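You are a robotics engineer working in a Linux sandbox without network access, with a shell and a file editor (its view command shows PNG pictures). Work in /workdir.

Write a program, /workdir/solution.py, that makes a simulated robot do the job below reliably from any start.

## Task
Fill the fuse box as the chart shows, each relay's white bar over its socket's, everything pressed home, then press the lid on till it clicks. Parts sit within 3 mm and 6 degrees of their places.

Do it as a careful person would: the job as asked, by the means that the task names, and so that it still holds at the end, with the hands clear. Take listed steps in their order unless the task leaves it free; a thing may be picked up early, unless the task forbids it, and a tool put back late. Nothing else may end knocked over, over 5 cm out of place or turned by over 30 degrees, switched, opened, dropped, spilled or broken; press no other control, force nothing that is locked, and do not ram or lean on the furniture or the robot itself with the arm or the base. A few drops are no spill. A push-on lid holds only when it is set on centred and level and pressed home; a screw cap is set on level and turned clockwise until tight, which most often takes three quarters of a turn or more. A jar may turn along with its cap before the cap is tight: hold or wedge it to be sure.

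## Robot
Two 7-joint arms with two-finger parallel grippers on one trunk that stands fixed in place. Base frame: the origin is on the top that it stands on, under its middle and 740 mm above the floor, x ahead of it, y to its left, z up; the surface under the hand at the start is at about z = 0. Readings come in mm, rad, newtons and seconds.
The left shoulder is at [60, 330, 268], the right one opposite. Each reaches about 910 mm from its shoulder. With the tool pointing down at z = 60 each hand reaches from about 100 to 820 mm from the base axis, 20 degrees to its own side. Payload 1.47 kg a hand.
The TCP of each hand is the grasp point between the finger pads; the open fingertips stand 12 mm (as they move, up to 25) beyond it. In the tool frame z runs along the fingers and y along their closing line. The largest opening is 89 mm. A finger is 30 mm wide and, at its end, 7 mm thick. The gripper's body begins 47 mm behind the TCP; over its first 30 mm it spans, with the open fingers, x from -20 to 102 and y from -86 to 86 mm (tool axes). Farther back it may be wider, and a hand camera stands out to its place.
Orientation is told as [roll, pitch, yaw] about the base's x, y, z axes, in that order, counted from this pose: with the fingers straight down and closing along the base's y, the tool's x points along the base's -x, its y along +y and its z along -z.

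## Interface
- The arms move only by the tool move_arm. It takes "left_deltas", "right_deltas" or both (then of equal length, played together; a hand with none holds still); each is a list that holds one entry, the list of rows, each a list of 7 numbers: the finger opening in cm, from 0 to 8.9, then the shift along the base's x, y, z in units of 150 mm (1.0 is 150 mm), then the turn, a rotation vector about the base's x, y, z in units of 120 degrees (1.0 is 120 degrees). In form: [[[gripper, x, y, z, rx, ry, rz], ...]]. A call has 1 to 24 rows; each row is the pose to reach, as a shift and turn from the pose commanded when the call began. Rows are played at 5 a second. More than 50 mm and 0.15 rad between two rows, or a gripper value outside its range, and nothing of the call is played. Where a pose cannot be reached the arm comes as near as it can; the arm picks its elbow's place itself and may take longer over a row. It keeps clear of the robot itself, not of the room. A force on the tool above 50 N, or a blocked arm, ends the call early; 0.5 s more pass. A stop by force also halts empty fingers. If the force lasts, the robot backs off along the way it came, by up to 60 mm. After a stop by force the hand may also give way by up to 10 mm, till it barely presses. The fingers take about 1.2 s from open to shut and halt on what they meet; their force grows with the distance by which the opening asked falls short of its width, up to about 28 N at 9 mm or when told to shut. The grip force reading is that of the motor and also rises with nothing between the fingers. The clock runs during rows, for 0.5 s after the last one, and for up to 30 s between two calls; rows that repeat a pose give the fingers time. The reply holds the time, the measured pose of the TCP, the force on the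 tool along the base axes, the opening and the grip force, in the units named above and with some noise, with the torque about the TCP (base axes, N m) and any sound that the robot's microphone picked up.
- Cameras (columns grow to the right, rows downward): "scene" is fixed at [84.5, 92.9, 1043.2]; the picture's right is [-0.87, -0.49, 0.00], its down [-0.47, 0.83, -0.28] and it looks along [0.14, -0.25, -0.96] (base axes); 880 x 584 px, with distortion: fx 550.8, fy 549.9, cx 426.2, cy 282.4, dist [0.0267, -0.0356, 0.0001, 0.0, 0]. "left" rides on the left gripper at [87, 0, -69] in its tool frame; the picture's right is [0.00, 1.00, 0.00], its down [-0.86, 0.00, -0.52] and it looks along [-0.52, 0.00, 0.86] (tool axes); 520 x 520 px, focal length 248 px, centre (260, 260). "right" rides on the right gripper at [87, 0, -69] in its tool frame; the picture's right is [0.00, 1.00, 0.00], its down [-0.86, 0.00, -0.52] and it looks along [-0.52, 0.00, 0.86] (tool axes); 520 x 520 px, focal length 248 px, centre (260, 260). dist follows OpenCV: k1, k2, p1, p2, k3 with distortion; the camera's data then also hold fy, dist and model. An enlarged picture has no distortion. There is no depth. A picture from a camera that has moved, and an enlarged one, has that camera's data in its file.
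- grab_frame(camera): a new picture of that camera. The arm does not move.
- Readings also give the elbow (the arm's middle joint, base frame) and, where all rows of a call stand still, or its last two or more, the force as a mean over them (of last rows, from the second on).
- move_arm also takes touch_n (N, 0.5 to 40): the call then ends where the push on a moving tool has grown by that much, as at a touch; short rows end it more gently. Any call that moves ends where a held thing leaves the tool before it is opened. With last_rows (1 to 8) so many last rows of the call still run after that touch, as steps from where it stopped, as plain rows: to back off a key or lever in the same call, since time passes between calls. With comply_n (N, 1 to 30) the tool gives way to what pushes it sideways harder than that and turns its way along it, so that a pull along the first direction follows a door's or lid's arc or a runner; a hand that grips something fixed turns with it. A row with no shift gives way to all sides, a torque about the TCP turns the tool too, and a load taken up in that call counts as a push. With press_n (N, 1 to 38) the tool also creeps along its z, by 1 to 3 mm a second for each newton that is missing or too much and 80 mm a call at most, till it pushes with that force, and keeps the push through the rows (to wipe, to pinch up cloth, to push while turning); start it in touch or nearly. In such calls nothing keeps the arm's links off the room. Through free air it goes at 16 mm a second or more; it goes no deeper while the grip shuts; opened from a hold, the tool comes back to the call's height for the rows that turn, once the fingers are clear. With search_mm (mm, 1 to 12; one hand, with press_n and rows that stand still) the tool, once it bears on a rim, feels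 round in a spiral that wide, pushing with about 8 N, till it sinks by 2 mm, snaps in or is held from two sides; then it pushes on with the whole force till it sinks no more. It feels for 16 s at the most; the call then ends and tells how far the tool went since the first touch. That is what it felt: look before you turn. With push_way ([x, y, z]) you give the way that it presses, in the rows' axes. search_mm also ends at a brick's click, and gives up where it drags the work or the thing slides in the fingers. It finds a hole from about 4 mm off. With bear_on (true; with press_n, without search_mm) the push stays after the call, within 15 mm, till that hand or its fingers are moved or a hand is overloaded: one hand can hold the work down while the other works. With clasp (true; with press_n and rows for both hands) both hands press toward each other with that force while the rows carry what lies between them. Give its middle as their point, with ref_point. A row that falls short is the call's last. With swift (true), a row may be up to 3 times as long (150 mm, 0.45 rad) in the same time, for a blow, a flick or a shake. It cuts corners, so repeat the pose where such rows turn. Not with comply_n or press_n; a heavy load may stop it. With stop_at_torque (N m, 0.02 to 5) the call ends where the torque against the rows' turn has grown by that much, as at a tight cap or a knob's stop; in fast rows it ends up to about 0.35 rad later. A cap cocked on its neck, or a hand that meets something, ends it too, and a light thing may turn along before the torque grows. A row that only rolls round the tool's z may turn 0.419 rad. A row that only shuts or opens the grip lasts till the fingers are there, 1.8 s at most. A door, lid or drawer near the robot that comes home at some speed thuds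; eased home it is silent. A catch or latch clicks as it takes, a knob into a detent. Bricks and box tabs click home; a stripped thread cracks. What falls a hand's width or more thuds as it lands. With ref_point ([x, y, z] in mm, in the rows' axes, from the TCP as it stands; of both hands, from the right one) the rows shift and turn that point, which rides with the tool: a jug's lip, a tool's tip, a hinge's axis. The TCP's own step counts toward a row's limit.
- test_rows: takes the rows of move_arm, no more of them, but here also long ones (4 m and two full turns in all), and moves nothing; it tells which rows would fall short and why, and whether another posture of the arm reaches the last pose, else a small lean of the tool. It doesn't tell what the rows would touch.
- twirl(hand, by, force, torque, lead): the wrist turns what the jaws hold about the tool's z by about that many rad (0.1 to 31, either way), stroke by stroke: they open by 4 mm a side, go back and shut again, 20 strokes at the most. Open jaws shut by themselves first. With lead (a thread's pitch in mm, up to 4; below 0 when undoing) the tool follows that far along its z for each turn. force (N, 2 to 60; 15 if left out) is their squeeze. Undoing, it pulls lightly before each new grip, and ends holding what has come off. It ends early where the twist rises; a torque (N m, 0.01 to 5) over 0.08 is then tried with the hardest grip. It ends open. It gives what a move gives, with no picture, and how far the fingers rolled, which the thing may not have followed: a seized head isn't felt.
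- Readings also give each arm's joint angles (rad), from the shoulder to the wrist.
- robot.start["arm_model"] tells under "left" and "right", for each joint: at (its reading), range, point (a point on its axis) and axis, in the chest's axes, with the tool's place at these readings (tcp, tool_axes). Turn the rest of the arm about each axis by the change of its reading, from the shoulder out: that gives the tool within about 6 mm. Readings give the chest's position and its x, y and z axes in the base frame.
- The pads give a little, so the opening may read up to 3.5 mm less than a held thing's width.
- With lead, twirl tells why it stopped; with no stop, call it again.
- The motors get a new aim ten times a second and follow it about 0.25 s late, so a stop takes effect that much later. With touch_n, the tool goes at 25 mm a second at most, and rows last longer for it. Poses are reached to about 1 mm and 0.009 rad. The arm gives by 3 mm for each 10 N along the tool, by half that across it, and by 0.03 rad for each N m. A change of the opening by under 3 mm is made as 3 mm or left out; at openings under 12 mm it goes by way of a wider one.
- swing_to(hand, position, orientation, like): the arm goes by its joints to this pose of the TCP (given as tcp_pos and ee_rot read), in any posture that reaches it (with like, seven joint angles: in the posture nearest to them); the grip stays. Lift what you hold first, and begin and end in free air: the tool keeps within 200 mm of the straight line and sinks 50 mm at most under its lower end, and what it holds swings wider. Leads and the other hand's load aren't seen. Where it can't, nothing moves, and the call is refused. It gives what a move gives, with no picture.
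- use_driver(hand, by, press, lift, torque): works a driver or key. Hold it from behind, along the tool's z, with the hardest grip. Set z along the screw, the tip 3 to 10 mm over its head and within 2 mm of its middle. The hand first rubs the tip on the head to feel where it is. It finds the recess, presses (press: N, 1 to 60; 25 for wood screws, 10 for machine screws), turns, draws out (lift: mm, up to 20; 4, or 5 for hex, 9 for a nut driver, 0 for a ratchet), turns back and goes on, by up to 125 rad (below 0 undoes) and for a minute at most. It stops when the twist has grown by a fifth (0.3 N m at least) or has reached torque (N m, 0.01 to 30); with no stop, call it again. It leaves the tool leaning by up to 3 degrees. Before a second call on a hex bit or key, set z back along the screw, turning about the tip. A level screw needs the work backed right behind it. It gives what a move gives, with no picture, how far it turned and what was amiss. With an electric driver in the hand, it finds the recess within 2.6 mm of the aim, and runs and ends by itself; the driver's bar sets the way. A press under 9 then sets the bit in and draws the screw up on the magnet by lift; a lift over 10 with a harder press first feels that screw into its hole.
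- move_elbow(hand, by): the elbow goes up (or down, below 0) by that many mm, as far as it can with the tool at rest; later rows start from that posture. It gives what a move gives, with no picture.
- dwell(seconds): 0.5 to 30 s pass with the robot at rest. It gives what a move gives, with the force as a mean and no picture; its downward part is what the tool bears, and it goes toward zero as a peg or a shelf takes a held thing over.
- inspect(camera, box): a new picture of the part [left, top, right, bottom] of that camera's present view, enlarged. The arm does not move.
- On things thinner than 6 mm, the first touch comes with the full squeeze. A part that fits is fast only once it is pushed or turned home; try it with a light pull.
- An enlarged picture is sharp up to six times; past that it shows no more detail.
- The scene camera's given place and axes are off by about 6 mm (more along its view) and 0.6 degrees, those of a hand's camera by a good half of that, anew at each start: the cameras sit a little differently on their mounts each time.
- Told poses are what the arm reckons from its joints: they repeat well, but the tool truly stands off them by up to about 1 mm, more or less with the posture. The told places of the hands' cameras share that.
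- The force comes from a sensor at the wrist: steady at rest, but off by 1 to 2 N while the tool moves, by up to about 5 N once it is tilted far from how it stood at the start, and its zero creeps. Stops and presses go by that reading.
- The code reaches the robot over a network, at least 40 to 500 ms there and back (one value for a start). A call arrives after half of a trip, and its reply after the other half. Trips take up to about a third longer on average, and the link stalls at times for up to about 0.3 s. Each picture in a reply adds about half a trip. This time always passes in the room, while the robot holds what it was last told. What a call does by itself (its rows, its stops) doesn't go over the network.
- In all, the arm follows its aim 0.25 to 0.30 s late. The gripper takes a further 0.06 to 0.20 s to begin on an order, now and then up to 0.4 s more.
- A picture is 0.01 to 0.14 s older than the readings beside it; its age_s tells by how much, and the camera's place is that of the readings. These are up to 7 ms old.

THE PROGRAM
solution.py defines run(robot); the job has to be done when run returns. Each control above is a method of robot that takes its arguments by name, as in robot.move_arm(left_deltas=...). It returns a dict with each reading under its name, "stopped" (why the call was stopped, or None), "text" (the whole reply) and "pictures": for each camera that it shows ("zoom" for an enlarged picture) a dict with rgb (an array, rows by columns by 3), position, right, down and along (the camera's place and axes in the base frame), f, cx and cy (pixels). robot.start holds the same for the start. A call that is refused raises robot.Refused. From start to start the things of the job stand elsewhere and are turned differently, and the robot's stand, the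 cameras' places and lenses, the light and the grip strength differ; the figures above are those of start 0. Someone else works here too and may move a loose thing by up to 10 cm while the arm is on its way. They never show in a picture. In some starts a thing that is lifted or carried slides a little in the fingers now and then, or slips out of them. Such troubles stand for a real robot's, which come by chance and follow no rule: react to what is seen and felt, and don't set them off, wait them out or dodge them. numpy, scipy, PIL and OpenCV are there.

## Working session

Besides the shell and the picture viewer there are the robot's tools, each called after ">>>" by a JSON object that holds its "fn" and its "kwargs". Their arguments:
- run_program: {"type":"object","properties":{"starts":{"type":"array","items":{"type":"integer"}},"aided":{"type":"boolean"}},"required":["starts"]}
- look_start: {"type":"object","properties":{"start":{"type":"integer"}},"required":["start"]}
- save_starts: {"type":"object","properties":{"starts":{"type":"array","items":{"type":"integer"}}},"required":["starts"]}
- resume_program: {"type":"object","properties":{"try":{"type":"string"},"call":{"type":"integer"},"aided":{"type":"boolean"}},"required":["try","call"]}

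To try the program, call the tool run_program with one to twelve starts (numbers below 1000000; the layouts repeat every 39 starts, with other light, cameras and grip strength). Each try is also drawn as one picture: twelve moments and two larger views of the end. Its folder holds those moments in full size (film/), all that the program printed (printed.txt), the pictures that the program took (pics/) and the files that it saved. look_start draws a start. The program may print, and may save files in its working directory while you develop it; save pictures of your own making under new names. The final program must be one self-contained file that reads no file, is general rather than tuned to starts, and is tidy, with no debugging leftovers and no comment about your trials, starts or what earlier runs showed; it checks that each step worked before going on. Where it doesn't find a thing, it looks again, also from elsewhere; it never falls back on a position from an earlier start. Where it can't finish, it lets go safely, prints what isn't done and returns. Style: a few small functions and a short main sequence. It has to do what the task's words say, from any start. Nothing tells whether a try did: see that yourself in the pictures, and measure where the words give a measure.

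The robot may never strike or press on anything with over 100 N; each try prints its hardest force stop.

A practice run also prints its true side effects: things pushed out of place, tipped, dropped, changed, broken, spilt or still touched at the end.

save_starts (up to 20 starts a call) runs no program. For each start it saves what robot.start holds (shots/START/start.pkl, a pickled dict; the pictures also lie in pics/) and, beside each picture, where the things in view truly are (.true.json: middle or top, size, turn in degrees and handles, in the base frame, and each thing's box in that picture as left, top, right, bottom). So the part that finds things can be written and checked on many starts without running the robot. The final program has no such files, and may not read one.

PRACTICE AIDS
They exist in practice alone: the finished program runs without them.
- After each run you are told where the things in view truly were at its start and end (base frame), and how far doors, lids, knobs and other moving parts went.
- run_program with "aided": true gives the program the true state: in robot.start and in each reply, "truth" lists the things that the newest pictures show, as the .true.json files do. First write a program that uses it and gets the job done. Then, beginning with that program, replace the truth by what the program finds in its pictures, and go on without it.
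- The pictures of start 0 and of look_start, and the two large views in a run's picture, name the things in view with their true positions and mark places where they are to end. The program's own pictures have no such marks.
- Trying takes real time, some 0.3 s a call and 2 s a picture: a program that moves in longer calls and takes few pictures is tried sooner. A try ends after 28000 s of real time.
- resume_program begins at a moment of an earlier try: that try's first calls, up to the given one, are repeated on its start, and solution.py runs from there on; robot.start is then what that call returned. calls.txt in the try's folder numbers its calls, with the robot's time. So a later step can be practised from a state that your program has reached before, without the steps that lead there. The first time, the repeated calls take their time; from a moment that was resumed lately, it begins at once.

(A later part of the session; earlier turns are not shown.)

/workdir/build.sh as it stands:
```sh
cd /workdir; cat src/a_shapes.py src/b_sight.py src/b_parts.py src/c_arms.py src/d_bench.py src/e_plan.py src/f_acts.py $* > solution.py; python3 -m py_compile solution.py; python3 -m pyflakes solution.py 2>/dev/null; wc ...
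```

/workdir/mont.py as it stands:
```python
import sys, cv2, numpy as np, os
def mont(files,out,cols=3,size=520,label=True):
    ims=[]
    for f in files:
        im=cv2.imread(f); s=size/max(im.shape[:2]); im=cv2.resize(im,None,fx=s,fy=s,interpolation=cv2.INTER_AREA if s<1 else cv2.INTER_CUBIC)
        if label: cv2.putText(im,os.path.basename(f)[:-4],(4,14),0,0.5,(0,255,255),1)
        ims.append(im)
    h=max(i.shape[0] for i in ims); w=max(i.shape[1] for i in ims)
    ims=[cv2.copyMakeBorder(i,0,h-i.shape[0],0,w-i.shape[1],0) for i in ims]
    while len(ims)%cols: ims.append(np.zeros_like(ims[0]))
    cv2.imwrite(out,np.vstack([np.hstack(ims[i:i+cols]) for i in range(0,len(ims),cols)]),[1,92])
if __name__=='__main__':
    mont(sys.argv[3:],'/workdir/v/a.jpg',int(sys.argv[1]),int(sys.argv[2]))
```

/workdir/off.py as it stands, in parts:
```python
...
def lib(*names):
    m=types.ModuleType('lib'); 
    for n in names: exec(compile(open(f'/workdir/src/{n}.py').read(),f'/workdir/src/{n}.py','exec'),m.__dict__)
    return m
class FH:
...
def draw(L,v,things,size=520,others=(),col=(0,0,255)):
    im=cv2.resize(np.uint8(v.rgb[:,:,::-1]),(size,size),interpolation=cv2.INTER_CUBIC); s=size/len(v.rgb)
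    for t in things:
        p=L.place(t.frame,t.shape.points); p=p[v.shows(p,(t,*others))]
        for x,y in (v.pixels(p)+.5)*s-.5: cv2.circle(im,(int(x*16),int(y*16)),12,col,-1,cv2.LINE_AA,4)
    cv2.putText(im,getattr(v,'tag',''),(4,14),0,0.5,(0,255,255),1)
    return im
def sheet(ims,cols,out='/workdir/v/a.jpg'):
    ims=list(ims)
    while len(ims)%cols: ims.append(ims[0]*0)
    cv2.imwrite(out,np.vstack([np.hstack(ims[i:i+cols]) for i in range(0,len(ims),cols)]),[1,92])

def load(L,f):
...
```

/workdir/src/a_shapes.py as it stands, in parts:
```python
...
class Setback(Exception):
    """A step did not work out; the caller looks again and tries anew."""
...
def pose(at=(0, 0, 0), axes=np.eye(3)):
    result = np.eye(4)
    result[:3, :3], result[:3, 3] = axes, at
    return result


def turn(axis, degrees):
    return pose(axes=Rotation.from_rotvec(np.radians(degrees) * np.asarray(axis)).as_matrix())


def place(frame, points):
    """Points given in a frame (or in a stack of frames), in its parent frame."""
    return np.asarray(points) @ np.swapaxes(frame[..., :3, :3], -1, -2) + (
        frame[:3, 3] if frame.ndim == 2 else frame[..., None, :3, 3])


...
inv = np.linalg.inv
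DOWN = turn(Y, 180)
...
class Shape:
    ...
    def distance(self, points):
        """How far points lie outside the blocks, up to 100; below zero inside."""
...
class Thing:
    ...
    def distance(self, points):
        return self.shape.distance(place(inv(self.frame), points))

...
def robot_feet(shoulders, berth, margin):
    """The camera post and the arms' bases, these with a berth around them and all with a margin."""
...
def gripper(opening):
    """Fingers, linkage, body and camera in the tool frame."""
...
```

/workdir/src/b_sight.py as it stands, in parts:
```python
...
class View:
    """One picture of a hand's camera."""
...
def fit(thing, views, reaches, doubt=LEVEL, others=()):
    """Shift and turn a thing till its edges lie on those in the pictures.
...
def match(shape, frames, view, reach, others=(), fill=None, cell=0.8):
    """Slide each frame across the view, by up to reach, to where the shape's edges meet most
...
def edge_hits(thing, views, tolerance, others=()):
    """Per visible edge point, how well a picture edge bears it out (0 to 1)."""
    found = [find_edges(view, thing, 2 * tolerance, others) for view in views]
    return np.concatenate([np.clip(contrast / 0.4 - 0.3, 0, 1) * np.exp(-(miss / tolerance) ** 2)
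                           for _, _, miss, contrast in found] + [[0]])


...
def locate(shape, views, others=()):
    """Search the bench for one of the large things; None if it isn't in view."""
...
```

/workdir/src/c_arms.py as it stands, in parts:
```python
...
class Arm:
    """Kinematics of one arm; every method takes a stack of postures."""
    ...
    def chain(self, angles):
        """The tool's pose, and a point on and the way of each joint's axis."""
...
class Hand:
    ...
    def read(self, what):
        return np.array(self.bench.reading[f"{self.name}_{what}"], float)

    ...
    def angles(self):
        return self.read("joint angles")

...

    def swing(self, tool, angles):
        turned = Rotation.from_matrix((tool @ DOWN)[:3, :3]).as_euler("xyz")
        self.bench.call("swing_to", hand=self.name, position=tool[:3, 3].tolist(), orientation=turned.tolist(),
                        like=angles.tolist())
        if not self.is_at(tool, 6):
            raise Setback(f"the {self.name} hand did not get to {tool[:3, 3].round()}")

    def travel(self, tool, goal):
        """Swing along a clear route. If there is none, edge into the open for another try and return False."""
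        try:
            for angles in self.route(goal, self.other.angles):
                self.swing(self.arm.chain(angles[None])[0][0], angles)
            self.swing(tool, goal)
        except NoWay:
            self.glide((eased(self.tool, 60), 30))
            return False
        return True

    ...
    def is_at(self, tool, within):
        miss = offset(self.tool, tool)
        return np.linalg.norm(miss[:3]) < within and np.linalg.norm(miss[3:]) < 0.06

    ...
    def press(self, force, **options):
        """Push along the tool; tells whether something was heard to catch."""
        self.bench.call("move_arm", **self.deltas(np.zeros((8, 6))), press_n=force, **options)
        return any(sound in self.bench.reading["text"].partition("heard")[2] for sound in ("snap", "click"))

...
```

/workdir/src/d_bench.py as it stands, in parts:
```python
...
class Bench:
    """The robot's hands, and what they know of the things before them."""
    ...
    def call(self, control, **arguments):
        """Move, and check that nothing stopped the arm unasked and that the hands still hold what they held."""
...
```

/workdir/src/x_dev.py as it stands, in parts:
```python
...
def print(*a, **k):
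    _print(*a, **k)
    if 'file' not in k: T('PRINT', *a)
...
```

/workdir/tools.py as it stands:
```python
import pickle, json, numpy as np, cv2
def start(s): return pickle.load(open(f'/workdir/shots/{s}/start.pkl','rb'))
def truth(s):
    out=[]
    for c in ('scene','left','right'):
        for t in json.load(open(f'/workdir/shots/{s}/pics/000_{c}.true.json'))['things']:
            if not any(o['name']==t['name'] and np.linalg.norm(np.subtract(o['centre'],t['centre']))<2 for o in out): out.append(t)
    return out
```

>>> {"fn": "resume_program", "kwargs": {"try": "015_start3", "call": 91, "aided": false}}

```text
start 3: the program ran to its end; ended at 215 s after 26 calls; force stops 0; side effects: fb relay0 is still touched; picture: runs/017_start3/film.png
truly, at the start (base frame, mm): yellow blade fuse middle [464.0, -154.0, 4.0], turned 139.0 degrees; red blade fuse middle [371.0, 10.0, 4.0], turned -149.0 degrees; green blade fuse middle [36.0, 102.0, 4.0], turned -22.0 degrees; blue blade fuse middle [168.0, 196.0, 4.0], turned -155.0 degrees; orange blade fuse middle [353.0, -84.0, 4.0], turned -77.0 degrees; green blade fuse middle [464.0, 151.0, 4.0], turned -3.0 degrees; white blade fuse middle [122.0, -58.0, 4.0], turned -179.0 degrees; lamp relay middle [176.0, 257.0, 19.0], turned -25.0 degrees; flasher relay middle [352.0, 70.0, 19.0], turned 134.0 degrees; lamp relay middle [355.0, 255.0, 19.0], turned 176.0 degrees; horn relay middle [393.0, -90.0, 14.0], turned -72.0 degrees; fuse box lid middle [248.0, -385.0, 39.0], turned -9.0 degrees; fuse chart middle [623.0, -180.0, 133.0], turned -91.0 degrees; insulating tape middle [710.0, -500.0, 10.0], turned -90.0 degrees; black wire spool middle [715.0, 190.0, 35.0], turned 90.0 degrees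; yellow wire spool middle [735.0, 300.0, 35.0], turned 90.0 degrees
truly, at the end (base frame, mm): yellow blade fuse middle [464.0, -154.0, 4.0], turned 139.0 degrees; red blade fuse middle [371.0, 10.0, 4.0], turned -149.0 degrees; green blade fuse middle [36.0, 102.0, 4.0], turned -22.0 degrees; blue blade fuse middle [168.0, 196.0, 4.0], turned -155.0 degrees; orange blade fuse middle [353.0, -84.0, 4.0], turned -77.0 degrees; green blade fuse middle [464.0, 151.0, 4.0], turned -3.0 degrees; white blade fuse middle [122.0, -58.0, 4.0], turned -179.0 degrees; lamp relay middle [400.0, 150.0, 274.0], turned -30.0 degrees; flasher relay middle [307.0, -115.0, 53.0], turned -89.0 degrees; lamp relay middle [307.0, -65.0, 53.0], turned -90.0 degrees; horn relay middle [393.0, -90.0, 14.0], turned -72.0 degrees; fuse box lid middle [248.0, -385.0, 39.0], turned -9.0 degrees; black wire spool middle [715.0, 190.0, 35.0], turned 90.0 degrees; torch middle [700.0, -660.0, 22.0], turned -40.0 degrees
now [ 1.68 -0.83 -0.63  2.81  2.64 -1.11 -2.12] [  0.    -0.11 154.87] [[-3.05 -2.02 -3.05 -0.05 -3.05 -1.66 -3.05]
 [ 3.05  2.06  3.05  3.16  3.05  3.11  3.05]]
[-3.05 -2.02 -3.05 -0.05 -3.05 -1.66 -3.05]
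step0.25 ok dev 14 sink 1 tilt 35 end 35 [ 1.76 -0.47 -0.74  2.55  2.12 -0.56 -2.19]
step0.3 ok dev 1 sink 0 tilt 41 end 41 [ 1.77 -0.4  -0.76  2.5   2.02 -0.44 -2.2 ]
step0.35 ok dev 1 sink 0 tilt 45 end 45 [ 1.79 -0.33 -0.78  2.45  1.91 -0.33 -2.22]
step0.4 ok dev 1 sink 0 tilt 49 end 49 [ 1.8  -0.26 -0.8   2.4   1.81 -0.22 -2.23]
step0.45 ok dev 1 sink 0 tilt 52 end 52 [ 1.82 -0.19 -0.82  2.34  1.71 -0.11 -2.25]
step0.55 ok dev 2 sink 0 tilt 54 end 54 [ 1.85 -0.05 -0.87  2.24  1.5   0.11 -2.28]
step0.6 ok dev 1 sink 0 tilt 54 end 52 [ 1.86  0.02 -0.89  2.19  1.4   0.23 -2.29]
step0.7 ok dev 3 sink 0 tilt 52 end 46 [ 1.89  0.16 -0.93  2.09  1.19  0.45 -2.32]
step1 ok dev 30 sink 0 tilt 46 end 0 [ 1.98  0.59 -1.06  1.78  0.57  1.12 -2.41]
tilts
[ 2.23  0.79 -2.15  2.11  0.64  1.55 -0.62]
tilt30 ok dev 3 sink 3 tilt 30 end 30 [ 2.28  1.13 -2.04  2.15  0.49  1.41 -0.52]
back ok dev 3 sink 3 tilt 30 end 0 [ 2.23  0.79 -2.15  2.11  0.64  1.55 -0.62]
tilt44 REF dev 3 sink 5 tilt 44 end 44 [ 2.3   1.29 -1.97  2.18  0.43  1.35 -0.47]
tilt50 REF dev 3 sink 7 tilt 50 end 50 [ 2.3   1.36 -1.94  2.19  0.4   1.33 -0.44]
tilt60 REF dev 5 sink 9 tilt 60 end 60 [ 2.32  1.47 -1.88  2.21  0.35  1.29 -0.4 ]
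tilt85 REF dev 10 sink 17 tilt 85 end 85 [ 2.35  1.76 -1.73  2.25  0.24  1.21 -0.3 ]
tilt30 ok dev 10 sink 8 tilt 30 end 30 [ 2.58  1.06 -2.39  2.56  1.    1.13 -0.79]
back ok dev 12 sink 8 tilt 30 end 0 [ 2.23  0.79 -2.15  2.11  0.64  1.55 -0.62]
tilt44 ok dev 27 sink 14 tilt 44 end 44 [ 2.71  1.17 -2.4   2.74  1.26  0.92 -0.91]
back ok dev 28 sink 16 tilt 44 end 0 [ 2.23  0.79 -2.15  2.11  0.64  1.55 -0.62]
tilt50 ok dev 27 sink 17 tilt 50 end 50 [ 2.77  1.21 -2.38  2.81  1.4   0.83 -0.98]
back ok dev 25 sink 20 tilt 50 end 0 [ 2.23  0.79 -2.15  2.11  0.64  1.55 -0.62]
tilt60 ok dev 44 sink 21 tilt 60 end 60 [ 2.85  1.24 -2.33  2.9   1.7   0.69 -1.15]
back ok dev 46 sink 26 tilt 60 end 0 [ 2.23  0.79 -2.15  2.11  0.64  1.55 -0.62]
tilt85 ok dev 143 sink 46 tilt 85 end 85 [ 2.86  1.4  -2.02  3.05  2.69  0.72 -1.67]
back ok dev 148 sink 56 tilt 85 end 0 [ 2.23  0.79 -2.15  2.11  0.64  1.55 -0.62]
```

```bash
cd /workdir && cat > t18.py <<'E'
from off import *
import tools
L=lib('a_shapes','b_sight','b_parts','c_arms'); st=tools.start(3); A=L.Arm(st['arm_model']['left'],L.pose(st['chest position']))
q0=np.array([1.68,-0.83,-0.63,2.81,2.64,-1.11,-2.12]); g=np.array([1.98,0.59,-1.06,1.78,0.57,1.12,-2.41]); q1=np.array([2.23,0.79,-2.15,2.11,0.64,1.55,-0.62])
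F=lambda f,g=g:q0+f*(g-q0)
g2=np.array([1.88,0.51,-0.91,1.79,0.45,1.07,-0.76]);g3=np.array([1.81,0.46,-0.82,1.79,0.39,1.05,0.85]);g4=np.array([1.94,0.55,-0.99,1.78,0.51,1.1,2.34])
C=[('REF',q0,F(.5,x)) for x in (g,g2,g3,g4)]+[('ok',q0,F(.25,x)) for x in (g,g2,g3,g4)]+[('REF',F(.25,x),x) for x in (g,g2,g3,g4)]+[('ok',F(.45),F(.55)),('ok',F(.7),g),
 ('ok',q1,[2.28,1.13,-2.04,2.15,0.49,1.41,-0.52]),('REF',q1,[2.3,1.29,-1.97,2.18,0.43,1.35,-0.47]),('ok',q1,[2.85,1.24,-2.33,2.9,1.7,0.69,-1.15]),('ok',q1,[2.86,1.4,-2.02,3.05,2.69,0.72,-1.67])]
for r,a,b in C:
    W=A.chain(np.linspace(a,b,9))[0]; up=W[:,2,:3]
    print(r,'y incl',np.degrees(np.arcsin(up[:,1])).round().astype(int),'up change',np.degrees(np.arccos((up@up[0]).clip(-1,1))).max().round(),'z',W[:,2,3].min().round())
E
python3 t18.py
```

```text
REF y incl [  0   1   1  -1  -4  -8 -13 -19 -25] up change 54.0 z 159.0
REF y incl [ 0  2  4  7  9 11 11 11 11] up change 55.0 z 159.0
REF y incl [ 0  3  8 14 22 29 36 41 45] up change 56.0 z 159.0
REF y incl [ 0  4 11 20 31 40 48 52 52] up change 54.0 z 159.0
ok y incl [ 0  1  1  1  1  0 -1 -2 -4] up change 35.0 z 158.0
ok y incl [0 1 2 3 4 5 7 8 9] up change 37.0 z 159.0
ok y incl [ 0  1  3  5  8 11 14 18 22] up change 38.0 z 159.0
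ok y incl [ 0  1  4  7 11 15 20 26 31] up change 36.0 z 159.0
REF y incl [ -4 -10 -19 -27 -34 -35 -29 -16   0] up change 35.0 z 159.0
REF y incl [ 9 11 11 10  8  6  5  3  0] up change 37.0 z 157.0
REF y incl [22 32 41 46 47 43 33 18  1] up change 38.0 z 163.0
REF y incl [31 44 52 51 41 27 13  2  0] up change 49.0 z 159.0
ok y incl [-20 -21 -22 -23 -25 -26 -27 -28 -29] up change 9.0 z 254.0
ok y incl [-35 -34 -32 -29 -24 -19 -13  -7   0] up change 46.0 z 159.0
ok y incl [  0  -3  -7 -11 -15 -19 -23 -26 -30] up change 31.0 z 298.0
REF y incl [  0  -5 -11 -16 -22 -27 -33 -38 -44] up change 44.0 z 295.0
ok y incl [0 2 3 3 2 1 1 0 0] up change 60.0 z 278.0
ok y incl [0 6 9 9 8 5 2 0 0] up change 85.0 z 254.0
```

```bash
cd /workdir && python3 - <<'E'
s=open('src/c_arms.py').read()
old=s[s.index("    def swing("):s.index("    def travel(")]
new='''    def swing(self, angles, tool=None, splits=3):
        """Go to a posture by the joints; in shorter swings if a long one is refused."""
        tool = self.arm.chain(angles[None])[0][0] if tool is None else tool
        turned = Rotation.from_matrix((tool @ DOWN)[:3, :3]).as_euler("xyz")
        try:
            self.bench.call("swing_to", hand=self.name, position=tool[:3, 3].tolist(), orientation=turned.tolist(),
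                            like=angles.tolist())
        except NoWay:
            if not splits:
                raise
            halfway = (self.angles + angles) / 2
            halfway[5] = np.copysign(max(abs(halfway[5]), 0.13), halfway[5])  # not with the wrist straight
            self.swing(halfway, None, splits - 1)
            self.swing(angles, tool, splits - 1)
        if not self.is_at(tool, 6):
            raise Setback(f"the {self.name} hand did not get to {tool[:3, 3].round()}")

'''
s=s.replace(old,new).replace('''                self.swing(self.arm.chain(angles[None])[0][0], angles)
            self.swing(tool, goal)''','''                self.swing(angles)
            self.swing(goal, tool)''')
open('src/c_arms.py','w').write(s)
E
tr() { awk -v a=$2 -v b=$3 '{n=substr($1,2)+0} n>=a && n<=b' runs/$1/trace.txt | cut -c1-${4:-200}; }; declare -f tr | sed 's/^tr /trc /' > fn.sh; . ./fn.sh; unset -f tr; trc 015_start4 196 246
```

```text
[201 438s]   in hand left [-0.2 -0.2 36.9] change [-0.3  0.2  0.5 -0.5 -0.2 -0.4] 0.81 vs red blade fuse [0.2 0.3 0.5] tilt 1
[202 438s]   box corr [ 0.3  0.4 -0.1] [-0.3  0.1 -0. ]
[204 442s]  move left {'touch_n': 6} [ 195.  -135.7   91.3] F [-0.3  1.4  4.8] open 29.0  []
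[205 443s]  move left {'press_n': 20} [ 195.2 -137.6   86. ] F [-1.9  6.8 21.2] open 29.0  []
[208 451s]  grip left 0.0 20.9 [ 0.  -0.3  0.4]
[210 452s]  move left {'touch_n': 5} [ 195.3 -136.3   95.6] F [-0.2 -0.3  0.6] open 0.0 the force on the tool changed by as much []
[211 455s]  move left {'press_n': 28} [ 195.8 -138.8   95.2] F [-3.4  9.8 28.6] open 0.0  []
[213 458s]  move left {'touch_n': 5} [ 195.  -136.2   95.2] F [ 0.  -0.3  1.2] open 0.0 the force on the tool changed by as much []
[214 460s]  move left {'press_n': 36} [ 195.9 -138.7   94.7] F [-4.6 14.2 35.7] open 0.0  []
[214 462s] PRINT Setback: the red fuse is not home in its socket
[218 466s]   recognise the red fuse [ 195.6 -134.3   56.2] [89.4  0.  -0. ] merit 57 0.64 9.5s vs red blade fuse [ 0.6  1.7 -3.9] tilt 1
[219 466s]   recognise the white fuse [ 27.7 110.3  23.2] [17.2 -0.  -0. ] merit 0 0.21 0.6s 
[220 466s]   recognise the white fuse [  52.3 -413.5    4.2] [-15.  87.   0.] merit -2 0.00 0.4s 
[221 466s]   recognise the white fuse [123.   46.6  23.1] [22.5  0.   0. ] merit -0 0.00 0.7s 
[225 488s]   recognise the red fuse [ 557.6 -173.4    4.2] [ 0. 87.  0.] merit -0 0.00 0.7s 
[226 488s]   recognise the white fuse [  34.8 -459.3    4.2] [-22.5  87.    0. ] merit -0 0.00 0.6s 
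[227 488s]   recognise the white fuse [ -44.8 -298.5    4.2] [ 0.9 87.   0. ] merit -4 0.04 0.6s 
[228 488s]   recognise the white fuse [ -60.8 -213.1    4.2] [22.7 87.   0. ] merit -26 0.01 0.7s 
[229 488s]   recognise the white fuse [ -47.6 -179.5   23.2] [97.5 -0.  -0. ] merit -27 0.00 0.6s 
[230 488s]   recognise the red fuse [ 196.5 -135.    61.3] [ 95.6 -10.1 142.4] merit 48 0.52 9.7s vs red blade fuse [-2.1 -0.2 12.1] tilt 1
[233 510s]   recognise the red fuse [ 196.1 -138.8   56.5] [-89.3  -0.   -0. ] merit 69 0.71 7.4s vs red blade fuse [ 1.1 -2.8 -3.6] tilt 1
[234 510s]   recognise the white fuse [ 29.4 273.   23.1] [-112.   -0.   -0.] merit -30 0.12 0.7s 
[237 524s]   recognise the white fuse [ 58.7 -35.8  23.2] [-13.7  -0.    0. ] merit -26 0.07 0.7s 
[238 524s]   recognise the red fuse [ 199.  -150.4   48.9] [-88.6  -0.   -0. ] merit 85 0.75 0.9s vs green blade fuse [ 4.  12.6 -7.2] tilt 0
[238 524s] plan the white fuse pass left [122.1 -99.   26.5] [118.5  -3.    0. ] open 42 w 29.1 cost 3.9 0.6s
[242 533s]  move right {} [297.6 131.7 314.5] F [-0.3 -1.2  1.5] open 43.9 the force on the tool passed its limit a ['stops so far: 1, the hardest at 61 N']
[242 534s] PRINT Setback: stopped in row 2 (left hand): the force on the tool passed its limit at 61 N (the readings are from after the stop) (hand on the other arm); the commanded pose is now the mea
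[242 534s] plan the blue fuse pass right [ 361.4 -316.9   26.5] [-102.6    3.     0. ] open 42 w 29.1 cost 3.4 0.7s
```

```bash
cd /workdir && grep -h -B1 "press_n': 20" runs/015_start*/trace.txt | grep -v "^--" | paste - - | sed -E "s/\[([0-9]+) [0-9]+s\]  move (left|right) \{'touch_n': 6\}/\2/; s/the force on the tool changed by as much/T/; s/\[[0-9]+ [0-9]+s\]  move (left|right)//; s/open [0-9.]+//g; s/'press_n': 20//; s/heard: //; s/\[\]//g; s/ +/ /g" | cut -c1-150; . ./fn.sh; trc 015_start4 500 548 170 | grep -v "recognise the white" | head -30
```

```text
right [304.7 -63.8 89. ] F [-0.6 -0.5 0.2] T 	 {, 'search_mm': 4.5} [305.1 -64.5 79.1] F [-0.7 -0.1 0.7] it sank and bears again, or is held from ['in
left [ 306.1 -216.2 89.9] F [-0.9 0.6 -0.2] T 	 {, 'search_mm': 4.5} [ 306.4 -216. 80.4] F [-1.2 0.7 -0.1] it sank and bears again, or is held from ['
right [ 307.2 -165.4 91. ] F [-0.8 -1.1 3.2] 	 {} [ 307.5 -165.4 83.2] F [-6.6 -5.6 20.4] ['snap']
left [ 307.9 -115.8 93.8] F [-0.3 0.6 -0.2] T 	 {, 'search_mm': 4.5} [ 307.8 -115.3 84. ] F [-0.1 0.7 -0.3] it sank and bears again, or is held from [
right [244.8 -56.3 93.2] F [-0.5 -0.6 0.1] T 	 {, 'search_mm': 4.5} [244.8 -56.1 81. ] F [-0.4 -0.4 0.3] it sank and bears again, or is held from ['in
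left [ 244.7 -140.6 90.9] F [-0.4 1.9 4.1] 	 {} [ 245. -141.8 85.7] F [-2. 7.2 20. ] 
left [245.6 -87.1 91.5] F [-0.3 0.6 0.4] T 	 {, 'search_mm': 4.5} [245.1 -87.8 81.7] F [-0.1 0.9 0.3] it sank and bears again, or is held from ['ince 
right [307.6 -65. 88.4] F [ 0.3 -0.1 -0.2] T 	 {, 'search_mm': 4.5} [308.2 -64.9 79.2] F [0. 0.1 0.3] it sank and bears again, or is held from [' sinc
right [ 306.3 -114.9 89.8] F [ 0. -0.2 -0.2] T 	 {, 'search_mm': 4.5} [ 306.5 -114.5 79.7] F [ 0.4 -0.3 0.5] it sank and bears again, or is held from 
left [ 259. -164.1 87.6] F [0.7 0.9 3.3] 	 {} [ 259.1 -164.8 80. ] F [-3. 7.9 19.7] ['snap']
left [ 256.8 -114.6 88.3] F [-0.9 -0.2 -0.6] T 	 {} [ 257.1 -115. 79.4] F [-6.7 8.8 19.9] ['snap']
left [ 256.9 -263.9 87.7] F [-0.2 -1.7 2.1] 	 {} [ 257.3 -263.9 79.2] F [-3.5 6.6 19.6] ['snap']
left [ 256.8 -214.6 87.9] F [-0.9 2.2 3. ] 	 {} [ 257. -215. 79.9] F [-3.3 11.1 19.9] ['snap']
right [ 194.8 -164.7 90.5] F [-0.4 -0.5 1.3] T 	 {} [ 195.4 -163.2 85.3] F [-6.8 -5.3 19.7] 
left [ 195. -135.7 91.3] F [-0.3 1.4 4.8] 	 {} [ 195.2 -137.6 86. ] F [-1.9 6.8 21.2] 
left [ 195.2 -190.7 92.8] F [0.1 0.6 0.6] T ['stops so far: 1, the hardest at 61 N']	 {, 'search_mm': 4.5} [ 195.6 -190.6 81.2] F [-0.2 0. 1. ] it san
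left [ 195. -273.9 94.4] F [-0.1 1. 0.2] T ['stops so far: 1, the hardest at 61 N']	 {, 'search_mm': 4.5} [ 195.2 -274.5 83.3] F [ 0.4 -0.2 1. ] it sa
left [ 194.8 -217.2 90.3] F [0.4 0.4 1. ] T ['stops so far: 1, the hardest at 61 N']	 {} [ 195.4 -219. 83.8] F [-3.3 9. 21.2] ['stops so far: 1, the h
left [ 195.7 -244.8 93.8] F [0.4 0.2 0.4] T ['stops so far: 1, the hardest at 61 N']	 {, 'search_mm': 4.5} [ 195.2 -244.9 82.3] F [0.5 0. 0.9] it sank
left [ 194.9 -109. 91.9] F [-0.1 1.7 5.1] ['stops so far: 1, the hardest at 61 N']	 {} [ 195.4 -110.9 86.2] F [-1.3 5.4 19.1] ['stops so far: 1, the h
left [ 195.7 -137.5 84.4] F [0.8 0. 1.2] T ['stops so far: 1, the hardest at 61 N']	 {} [ 195.6 -137.4 75.3] F [-1.8 7.3 22.1] ['snap', 'stops so far:
left [ 306.1 -165.4 89.4] F [-0.8 0.7 -0.2] T 	 {, 'search_mm': 4.5} [ 305.8 -165.1 79.2] F [-0.6 0.4 0.2] it sank and bears again, or is held from ['
left [ 305.1 -315.3 91. ] F [0.3 2.1 4.5] 	 {, 'search_mm': 4.5} [ 302.2 -314.2 83.7] F [0.6 0.2 0.3] it sank and bears again, or is held from ['since
right [ 308. -264.9 95.8] F [-0.6 -0.3 3. ] 	 {} [ 308.1 -264.7 87.6] F [-8. -3. 21.9] ['snap']
right [ 307.7 -214.8 88.2] F [ 2.3 -0.1 1.3] 	 {} [ 308.2 -214.8 78.7] F [-4. -2. 19.6] ['snap']
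left [ 245.3 -213.5 95.4] F [0.8 2.6 1.9] 	 {} [ 245.2 -216.7 88.4] F [-2.9 6.6 18.8] 
right [ 245.9 -156.7 91.3] F [-0.3 -0.7 0.9] T 	 {} [ 246. -155.3 80.7] F [-5.9 -6. 21. ] ['snap']
left [ 244.9 -321.8 94.2] F [0. 2.2 2.8] 	 {} [ 245. -324.5 86.8] F [-0.8 7.5 19. ] 
left [ 244.5 -241.8 94.3] F [ 0.5 1.1 -1.1] T 	 {, 'search_mm': 4.5} [ 245.1 -242.8 86.4] F [ 0.4 1.5 -0.6] it sank and bears again, or is held from [
left [ 244.6 -294.2 92.2] F [0.4 2.4 2.1] 	 {, 'search_mm': 4.5} [ 244.9 -294.8 82.1] F [ 0.8 0.7 -1.2] it sank and bears again, or is held from ['sin
left [ 244.7 -267.6 96.6] F [ 0.7 1.6 -1.7] T 	 {, 'search_mm': 4.5} [ 245.3 -269.2 89.3] F [ 0.6 2. -1. ] it sank and bears again, or is held from ['
left [ 244.9 -188.4 95.4] F [ 0.5 0.8 -1.9] T 	 {, 'search_mm': 4.5} [ 245.2 -188.9 87.9] F [-0.1 1.5 -0.8] it sank and bears again, or is held from [
[501 1151s]  grip left 0.0 20.1 [ 0.4 -0.2  0.1]
[503 1152s]  move left {'touch_n': 5} [ 195.9 -110.    95.6] F [ 0.3 -0.4  0. ] open 0.0 the force on the tool changed by as much ['stops so far: 1, the hardest at 61 N']
[504 1154s]  move left {'press_n': 28} [ 195.8 -112.3   95.3] F [-1.6  8.7 28.2] open 0.0  ['stops so far: 1, the hardest at 61 N']
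[506 1158s]  move left {'touch_n': 5} [ 194.7 -109.7   91.6] F [ 0.4 -0.4 -0.1] open 0.0 the force on the tool changed by as much ['heard: snap', 'stops so far: 1, the ha
[507 1159s]  move left {'press_n': 36} [ 195.5 -113.3   91. ] F [-4.9 11.6 35.7] open 0.0  ['stops so far: 1, the hardest at 61 N']
[509 1165s] plan the red fuse plug left [ 199.  -150.4   71.3] [-88.6  -0.   -0. ] open 42 w 29.1 cost 26.3 35.0s
[513 1202s]   recognise the red fuse [ 195.4 -137.1   56.2] [-89.5  -0.   -0. ] merit 65 0.65 15.4s vs red blade fuse [ 0.4 -1.1 -3.9] tilt 1
[513 1202s] plan the red fuse plug left [ 195.4 -137.1   78.7] [-89.5  -0.   -0. ] open 42 w 29.1 cost 0.9 0.2s
[515 1219s]  move left {'touch_n': 6} [ 195.3 -136.    79. ] F [ 0.9 -0.2  0.1] open 41.6  ['stops so far: 1, the hardest at 61 N']
[516 1224s]  grip left 29.0 27.7 [ 0.3 -0.1  0.2]
[520 1229s]   in hand left [ 0.9 -0.3 29.7] change [ 1.7  0.3 -3.6  0.4 -1.3 -0.4] 0.81 vs red blade fuse [0.2 1.  0.2] tilt 1
[521 1229s]   box corr [0.  0.7 0.4] [-0.2  0.   0. ]
[523 1232s]  move left {'touch_n': 6} [ 195.7 -137.5   84.4] F [0.8 0.  1.2] open 29.0 the force on the tool changed by as much ['stops so far: 1, the hardest at 61 N']
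[524 1235s]  move left {'press_n': 20} [ 195.6 -137.4   75.3] F [-1.8  7.3 22.1] open 29.0  ['heard: snap', 'stops so far: 1, the hardest at 61 N']
[529 1245s] lid [ 192.4 -535.8   -0. ] [78.1 -0.   0. ] 1.0s
[532 1260s]   box corr [ 0.1 -0.2  0.5] [-0.   0.1 -0.1]
[535 1266s]   lid fit [ 192.8 -535.2   -0. ] [77.9 -0.   0. ] change [ 0.4  0.6 -0.  -0.   0.  -0.2] 0.86 [([192.0, -536.0, 39.0], -12.0)]
[537 1268s]  move right {'touch_n': 6} [ 192.5 -535.2   84.1] F [-0.5 -1.1  0.8] open 39.9  ['stops so far: 1, the hardest at 61 N']
[538 1272s]  grip right 15.8 27.7 [-1.6 -0.6  1.3]
[542 1281s]   lid fit [ 222.3 -189.8   78.9] [ 0.5  0.3 -0.3] change [ 0.6  0.4 -1.7 -0.   0.   0.4] 0.95 [([222.0, -190.0, 119.0], -90.0)]
[544 1283s]  move right {'touch_n': 6} [ 221.6 -190.3  107.8] F [-0.2 -0.9 -0.2] open 15.8  ['stops so far: 1, the hardest at 61 N']
[545 1286s]  move right {'press_n': 32, 'push_way': [0, 0, -1]} [ 222.1 -189.8  106.1] F [-10.8 -12.7  30.2] open 15.8  ['heard: snap', 'stops so far: 1, the hardest at 6
[548 1299s] PRINT The box is filled and closed.
[548 1299s] PRINT real 1626 cpu 327
```

```bash
cd /workdir && cat > src/x_res.py <<'E'
def resumed(robot, s):
    np.set_printoptions(precision=1,suppress=True,linewidth=170)
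    import sys; sys.path.insert(0,'/workdir'); import tools
    st=dict(tools.start(s%39)); st.update({k:v for k,v in robot.start.items() if k!='pictures'})
    class R:
        start=st; Refused=robot.Refused
        def __getattr__(s,n): return getattr(robot,n)
    return Bench(R())
def show(h,tag):
    r=h.bench.reading; print(tag,h.tool[:3,3],np.degrees(h.read('ee_rot')),'F',h.read('wrist_force'),'T',h.read('wrist_torque')*10,'snap' in r['text'],(r['stopped'] or '')[-70:-45])
E
cat > src/x_probe2.py <<'E'
def run(robot):
    b=resumed(robot,4); h=b.hands[0]; h.asked=0; show(h,'start')
    try: h.press(20,comply_n=1.5); show(h,'press+comply')
    except Setback as e: print(e)
    h.press(24,comply_n=1); show(h,'press+comply')
    r=robot.grab_frame(camera='left'); print([t for t in r['truth'] if 'red' in t['name']])
E
sh build.sh src/x_res.py src/x_probe2.py
```

```text
1521 solution.py
```

>>> {"fn": "resume_program", "kwargs": {"try": "015_start4", "call": 204, "aided": true}}

```text
start 4: the program ran to its end; ended at 450 s after 3 calls; force stops 0; side effects: fb fuse1 is still touched; picture: runs/018_start4/film.png
truly, at the start (base frame, mm): yellow blade fuse middle [34.0, 218.0, 4.0], turned -22.0 degrees; red blade fuse middle [97.0, 144.0, 4.0], turned -134.0 degrees; green blade fuse middle [206.0, -55.0, 5.0], turned 161.0 degrees; blue blade fuse middle [364.0, -305.0, 4.0], turned 77.0 degrees; orange blade fuse middle [113.0, -230.0, 4.0], turned -118.0 degrees; green blade fuse middle [318.0, 111.0, 4.0], turned -176.0 degrees; white blade fuse middle [116.0, -88.0, 4.0], turned 118.0 degrees; lamp relay middle [51.0, -80.0, 19.0], turned -122.0 degrees; flasher relay middle [374.0, 74.0, 19.0], turned -76.0 degrees; lamp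 relay middle [54.0, -178.0, 19.0], turned 128.0 degrees; horn relay middle [132.0, -21.0, 19.0], turned 168.0 degrees; fuse box lid middle [192.0, -536.0, 39.0], turned -12.0 degrees; fuse chart middle [590.0, -255.0, 133.0], turned -83.0 degrees; insulating tape middle [660.0, -550.0, 10.0], turned -90.0 degrees; torch middle [650.0, -710.0, 22.0], turned -40.0 degrees; black wire spool middle [665.0, 140.0, 35.0], turned 90.0 degrees
truly, at the end (base frame, mm): yellow blade fuse middle [34.0, 218.0, 4.0], turned -22.0 degrees; red blade fuse middle [195.0, -136.0, 50.0], turned 90.0 degrees; green blade fuse middle [206.0, -55.0, 5.0], turned 161.0 degrees; blue blade fuse middle [364.0, -305.0, 4.0], turned 77.0 degrees; orange blade fuse middle [113.0, -230.0, 4.0], turned -118.0 degrees; green blade fuse middle [195.0, -163.0, 50.0], turned 90.0 degrees; white blade fuse middle [116.0, -88.0, 4.0], turned 118.0 degrees; lamp relay middle [257.0, -215.0, 53.0], turned -91.0 degrees; flasher relay middle [257.0, -165.0, 53.0], turned -90.0 degrees; lamp relay middle [257.0, -115.0, 53.0], turned -91.0 degrees; horn relay middle [257.0, -265.0, 53.0], turned -90.0 degrees; fuse box lid middle [192.0, -536.0, 39.0], turned -12.0 degrees; torch middle [650.0, -710.0, 22.0], turned -40.0 degrees; fuse chart middle [590.0, -255.0, 133.0], turned -83.0 degrees; insulating tape middle [660.0, -550.0, 10.0], turned -90.0 degrees
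start [ 194.9 -136.8   91.9] [-0.9  0.4 89.9] F [ 0.3 -0.5  4.3] T [ 0.3 -0.1  0.7] False 
press+comply [ 195.  -137.7   82.2] [-0.7  0.3 90. ] F [-0.9  2.4 20.8] T [2.1 0.9 0.8] True 
press+comply [ 195.  -137.8   81.9] [-0.8  0.7 89.9] F [-1.   1.3 24.4] T [1.8 0.4 0.5] False 
[{'name': 'red blade fuse', 'centre': [195.0, -136.0, 50.0], 'size': [9.0, 29.0, 34.0], 'yaw': 90.0, 'tilt': 1, 'foot_top_z': [33.0, 67.0]}]
```

```bash
cd /workdir && . ./fn.sh; trc 015_start9 300 330 170 | grep -v "recognise the white" ; echo ...; trc 015_start9 445 480 170 | grep -v "recognise the white"; ls runs/015_start9/pics | grep png | head -24 | tr '\n' ' '
```

```text
[300 611s]  move left {'press_n': 36} [ 246.7 -324.7   91.4] F [-4.4 15.7 35.5] open 0.0  []
[302 616s] plan the orange fuse shift left [ 155.2 -254.8   28.7] [165. -15.   0.] open 44 w 31.5 cost 20.4 2.3s
[306 623s]   recognise the orange fuse [ 149.3 -254.1    4.2] [158.7  87.   -0. ] merit 123 0.79 1.1s vs orange blade fuse [ 0.9 -0.3 -0.1] tilt 87
[306 623s] plan the orange fuse shift left [ 154.5 -255.4   28.7] [165. -15.   0.] open 44 w 31.2 cost 20.0 0.7s
[308 627s]  move left {'touch_n': 6} [ 156.5 -255.6   36.3] F [ 0.5  1.3 -0.6] open 43.9  []
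[309 630s] PRINT Setback: the fingers got no proper hold of the orange fuse
[314 635s]   recognise the orange fuse [ 148.4 -254.7    4.2] [158.5  87.    0. ] merit 125 0.80 0.9s vs orange blade fuse [ 0.  -1.  -0.1] tilt 87
[314 635s] plan the blue fuse shift left [183.5  47.7  25.7] [180.  -0.   0.] open 49 w 35.9 cost 21.9 3.3s
[318 646s]   recognise the blue fuse [190.4  41.2   4.2] [-93.2  87.    0. ] merit 90 0.75 0.8s vs blue blade fuse [ 0.7  0.2 -0.1] tilt 87
[318 646s] plan the blue fuse shift left [190.4  47.   25.7] [180.  -0.   0.] open 49 w 35.7 cost 21.6 0.3s
[320 650s]  move left {'touch_n': 6} [190.2  46.7  25.7] F [ 0.4  0.9 -1. ] open 49.1  []
[321 654s]  grip left 34.1 27.2 [ 0.4  0.8 -0.7]
[322 654s]  move left {} [190.3  47.4  84.3] F [ 0.5  0.9 -1.1] open 0.0 the held thing left the tool; the comman []
[322 656s] PRINT Setback: stopped in row 5 (left hand): the held thing left the tool; the commanded pose is now the measured one
[323 658s] PRINT Setback: the left hand lost what it held
[328 662s]   recognise the blue fuse [189.7   0.7   4.2] [97.6 87.  -0. ] merit 125 0.82 0.8s vs blue blade fuse [ 0.5 -0.4 -0.1] tilt 87
[328 662s] plan the blue fuse shift left [189.7  -5.   25.7] [180.  -0.   0.] open 50 w 37.4 cost 20.5 1.9s
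...
[446 906s]   in hand left [-0.1 -0.7 37.8] change [ 0.3  0.4  0.4 -0.6 -0.3 -0.3] 0.81 vs green blade fuse [ 0.5 -0.1 -0.7] tilt 1
[447 906s]   box corr [-0.5 -0.  -0.9] [0.2 0.  0.1]
[449 909s]  move left {'touch_n': 6} [ 244.6 -294.2   92.2] F [0.4 2.4 2.1] open 29.1  []
[450 911s]  move left {'press_n': 20, 'search_mm': 4.5} [ 244.9 -294.8   82.1] F [ 0.8  0.7 -1.2] open 29.1 it sank and bears again, or is held from ['since the first tou
[453 918s] plan the orange fuse shift left [ 153.7 -256.1   28.7] [-15.  15.   0.] open 44 w 31.3 cost 24.3 6.2s
[456 933s] PRINT Setback: the left arm can't get down to the orange fuse
[456 933s] plan the red fuse shift left [ 309.1 -104.5   28.7] [90. 15. -0.] open 49 w 35.9 cost 23.4 4.2s
[460 943s]   recognise the red fuse [ 308.  -111.1    4.2] [-108.2   87.    -0. ] merit 125 0.80 1.5s vs red blade fuse [ 0.9 -0.3 -0.1] tilt 87
[460 943s] plan the red fuse shift left [308.6 -98.9  28.7] [90. 15. -0.] open 49 w 35.7 cost 23.2 4.7s
[462 951s]  move left {'touch_n': 6} [308.7 -98.8  28.8] F [ 1.   0.9 -1.5] open 49.1  []
[463 953s]  move left {} [309.4 -99.8  32.5] F [ 1.   0.9 -1.6] open 0.0 the held thing left the tool; the comman []
[463 955s] PRINT Setback: stopped in row 1 (left hand): the held thing left the tool; the commanded pose is now the measured one
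[464 958s] plan the orange fuse shift left [ 155.3 -251.    28.7] [-105.  -15.    0.] open 50 w 37.0 cost 23.6 8.0s
[468 972s]   recognise the orange fuse [ 148.5 -254.7    4.2] [158.8  87.    0. ] merit 134 0.82 1.5s vs orange blade fuse [ 0.2 -0.9 -0.1] tilt 87
[468 972s] plan the orange fuse shift left [ 155.4 -250.9   28.7] [-105.  -15.    0.] open 50 w 36.9 cost 22.7 3.7s
[470 980s]  move left {'touch_n': 6} [ 155.1 -251.4   29. ] F [ 0.5  1.2 -2. ] open 49.9  []
[471 984s]  grip left 22.9 28.2 [ 0.9  0.1 -0.8]
[472 986s] PRINT Setback: the fingers got no proper hold of the orange fuse
[478 992s]   recognise the orange fuse [ 155.7 -258.3    4.2] [162.  87.   0.] merit 123 0.81 1.4s vs orange blade fuse [ 0.5 -0.2 -0.1] tilt 87
[478 992s] plan the orange fuse pass left [ 173.4 -264.1   26.5] [162.  -3.   0.] open 42 w 29.1 cost 4.2 0.2s
000_left.png 000_right.png 000_scene.png 004_left.png 007_right.png 010_right.png 011_zoom.png 015_zoom.png 019_zoom.png 023_zoom.png 028_left.png 030_right.png 033_right.png 034_zoom.png 038_zoom.png 041_zoom.png 046_zoom.png 051_left.png 053_right.png 056_right.png 057_zoom.png 061_zoom.png 064_zoom.png 069_zoom.png 
```

```bash
cd /workdir && . ./fn.sh; trc 015_start9 329 345 150 | grep -v "recognise the white"; echo ...; trc 015_start9 530 600 150 | grep -E "plan|grip|PRINT|recognise the red" | head -20; python3 mont.py 3 480 runs/015_start9/o0306_rec.jpg runs/015_start9/o0318_rec.jpg runs/015_start9/o0460_rec.jpg runs/015_start9/pics/015_zoom.png runs/015_start9/pics/019_zoom.png runs/015_start9/pics/023_zoom.png
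```

```text
[332 671s]   recognise the blue fuse [189.8   0.7   4.2] [97.6 87.  -0. ] merit 94 0.78 0.8s vs blue blade fuse [ 0.6 -0.3 -0.1] tilt 87
[332 671s] plan the blue fuse shift left [189.8  -4.9  25.7] [180.  -0.   0.] open 50 w 37.4 cost 20.3 0.5s
[334 674s]  move left {'touch_n': 6} [189.8  -5.3  25. ] F [ 0.4  0.9 -0.9] open 49.9  []
[335 679s]  grip left 34.1 27.6 [ 0.3  0.7 -0.7]
[339 685s]  move left {'touch_n': 3} [422.7  36.5  26.3] F [ 0.5  0.8 -1.3] open 34.1  []
[341 691s] plan the blue fuse pass left [433.3  29.4  26.5] [142.6  -3.   -0.1] open 42 w 29.1 cost 2.5 0.2s
[345 696s]   recognise the blue fuse [417.7  39.4   4.2] [135.1  87.   -0. ] merit 129 0.84 0.9s vs blue blade fuse [ 1.   0.1 -0.1] tilt 87
[345 696s] plan the blue fuse pass left [430.9  26.2  26.5] [135.1  -3.   -0. ] open 42 w 29.1 cost 2.2 0.1s
...
[541 1118s]  grip left 0.0 23.1 [ 0.5  1.  -2. ]
[549 1132s] plan the red fuse shift right [308.6 -98.9  28.7] [-90. -15.   0.] open 49 w 35.7 cost 24.1 4.4s
[554 1147s]   recognise the red fuse [ 319.3 -113.9    4.2] [-102.4   87.    -0. ] merit 116 0.79 1.4s vs red blade fuse [ 0.6  0.  -0.1] tilt 87
[554 1147s] plan the red fuse shift right [ 319.3 -113.9   25.7] [90. -0.  0.] open 46 w 33.3 cost 17.9 0.5s
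[559 1158s]   recognise the red fuse [ 319.8 -113.7    4.2] [-101.7   87.    -0. ] merit 78 0.79 1.4s vs red blade fuse [ 1.   0.3 -0.1] tilt 87
[559 1158s] plan the red fuse shift right [ 319.7 -113.7   25.7] [90. -0.  0.] open 46 w 32.9 cost 17.2 0.5s
[562 1166s]  grip right 29.6 28.0 [ 0.  -0.3  0.4]
[568 1181s] plan the red fuse pass right [403.3  16.3  26.5] [-102.    -2.8    0.1] open 42 w 29.1 cost 2.7 0.1s
[572 1187s]   recognise the red fuse [399.8  -5.6   4.2] [-89.6  87.   -0. ] merit 118 0.84 1.2s vs red blade fuse [ 0.7  0.5 -0.1] tilt 87
[572 1187s] plan the red fuse pass right [399.7  13.1  26.5] [-89.6  -3.   -0. ] open 42 w 29.1 cost 2.2 0.1s
[575 1195s]  grip right 28.9 27.9 [ 0.1 -0.3  1.1]
[583 1212s]  grip left 29.1 28.2 [ 0.   1.2 -3.3]
[596 1238s]  grip left 0.0 20.7 [ 0.3  0.6 -2. ]
```

View /workdir/v/a.jpg

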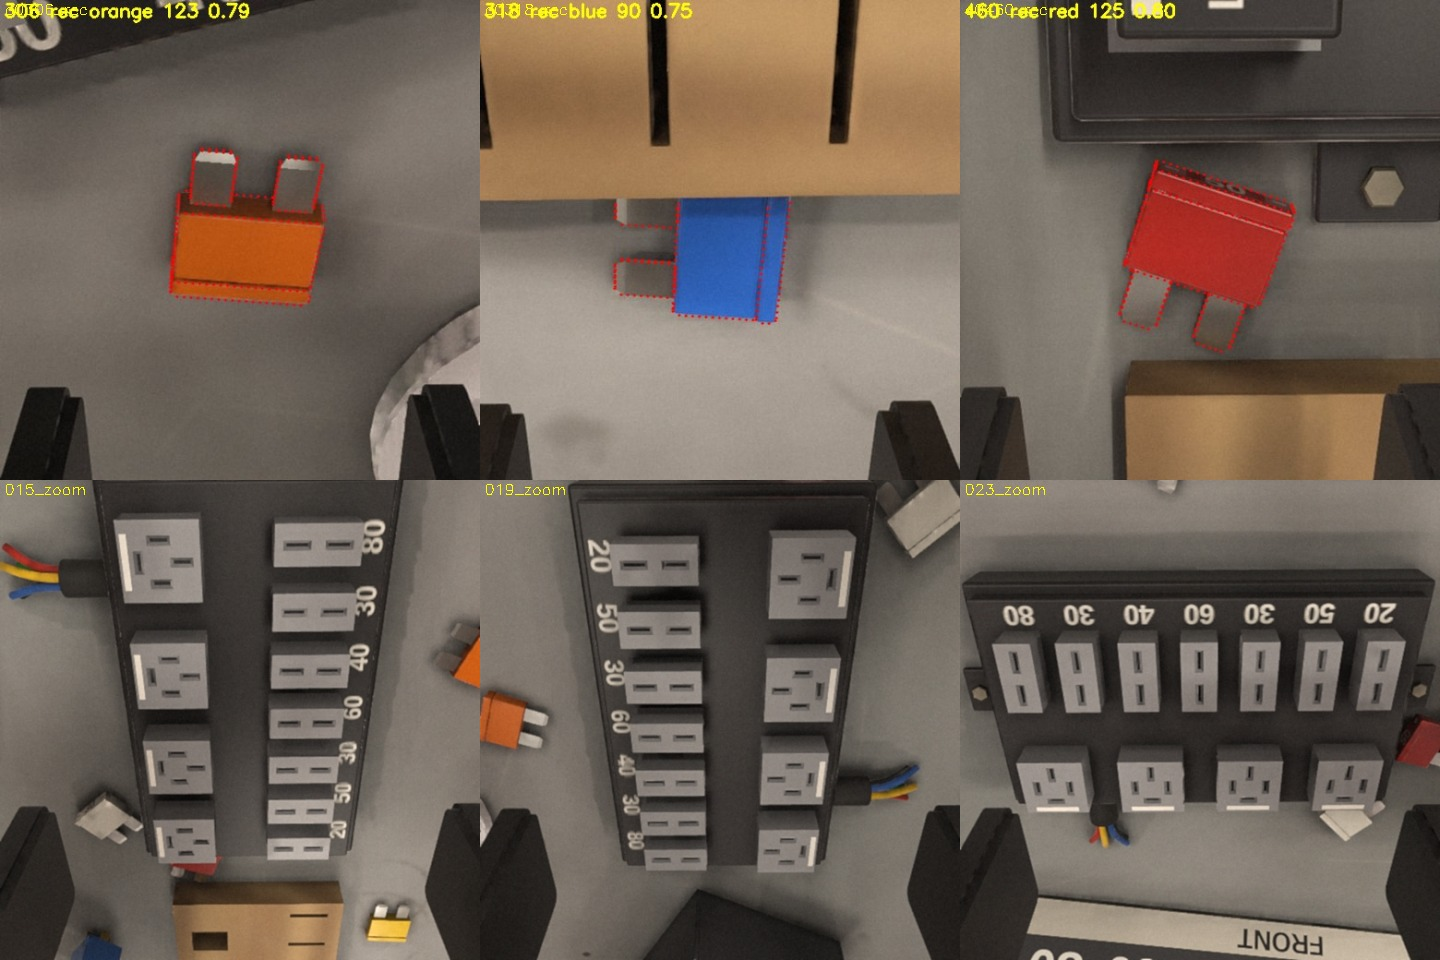

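```bash
cd /workdir && cat > t19.py <<'E'
from off import *
import json
L=lib('a_shapes','b_sight','b_parts','c_arms','d_bench','e_plan')
def V(f):
    j=json.load(open(f+'.json')); j['rgb']=cv2.imread(f+'.png')[:,:,::-1]
    v=L.View(j,FH('x'),[L.robot_feet([(60,330,268),(60,-330,268)],0,3)]); v.covers.append(L.Thing(L.gripper(89),v.told@L.inv(L.CAMERA))); return v
r='runs/015_start9/pics/'
box=L.locate(L.BOX,[V(r+'004_left'),V(r+'007_right')]); print(box.frame[:3,3]); ims=[]
for n in ('015','019','023'):
    v=V(r+n+'_zoom'); m=L.match(L.BOX,[box.frame],v,16,cell=1.2)[0]; p=m.frame[:3,3]; t=L.fit(m,[v],(4,3,2,1.2,1),L.FREE); print(p,t.frame[:3,3],L.edge_hits(t,[v],0.6).mean()); ims.append(draw(L,v,[t]))
sheet(ims,3)
feet=L.robot_feet([(60,330,268),(60,-330,268)],25,0)
for p,y,pi,o in (((154.5,-255.4,28.7),165,-15,44),((156.5,-255.6,36.3),165,-15,44),((153.7,-256.1,28.7),-15,15,44),((155.4,-250.9,28.7),-105,-15,50),((173.4,-264.1,26.5),162,-3,42)):
    t=L.pose(p)@L.turn(L.Z,y)@L.turn(L.Y,pi)@L.DOWN; P=L.place(t,L.gripper(o).points); d=feet.distance(P); print(d.min().round(1),L.gripper(o).points[d.argmin()],P[d.argmin()])
E
python3 t19.py
```

```text
[ 273.36 -236.72    0.  ]
[ 269.75 -240.82   -2.48] [ 270.43 -236.74   -7.1 ] 0.80407629005544
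[ 274.56 -236.72    0.  ] [ 273.82 -240.73   -4.22] 0.5050606054700629
[ 272.33 -237.92   -0.62] [ 276.06 -238.28   -7.01] 0.8109046698314337
7.6 [ -9.    69.48 -36.92] [ 137.35 -322.74   66.69]
8.0 [-26.    50.   -51.82] [ 132.26 -300.87   93.08]
4.4 [ 32.   -50.   -51.82] [ 123.86 -299.87   87.03]
13.7 [-57.   -18.   -84.56] [ 129.43 -278.28  125.13]
7.3 [-26.    50.   -51.82] [ 135.83 -304.47   79.61]
```

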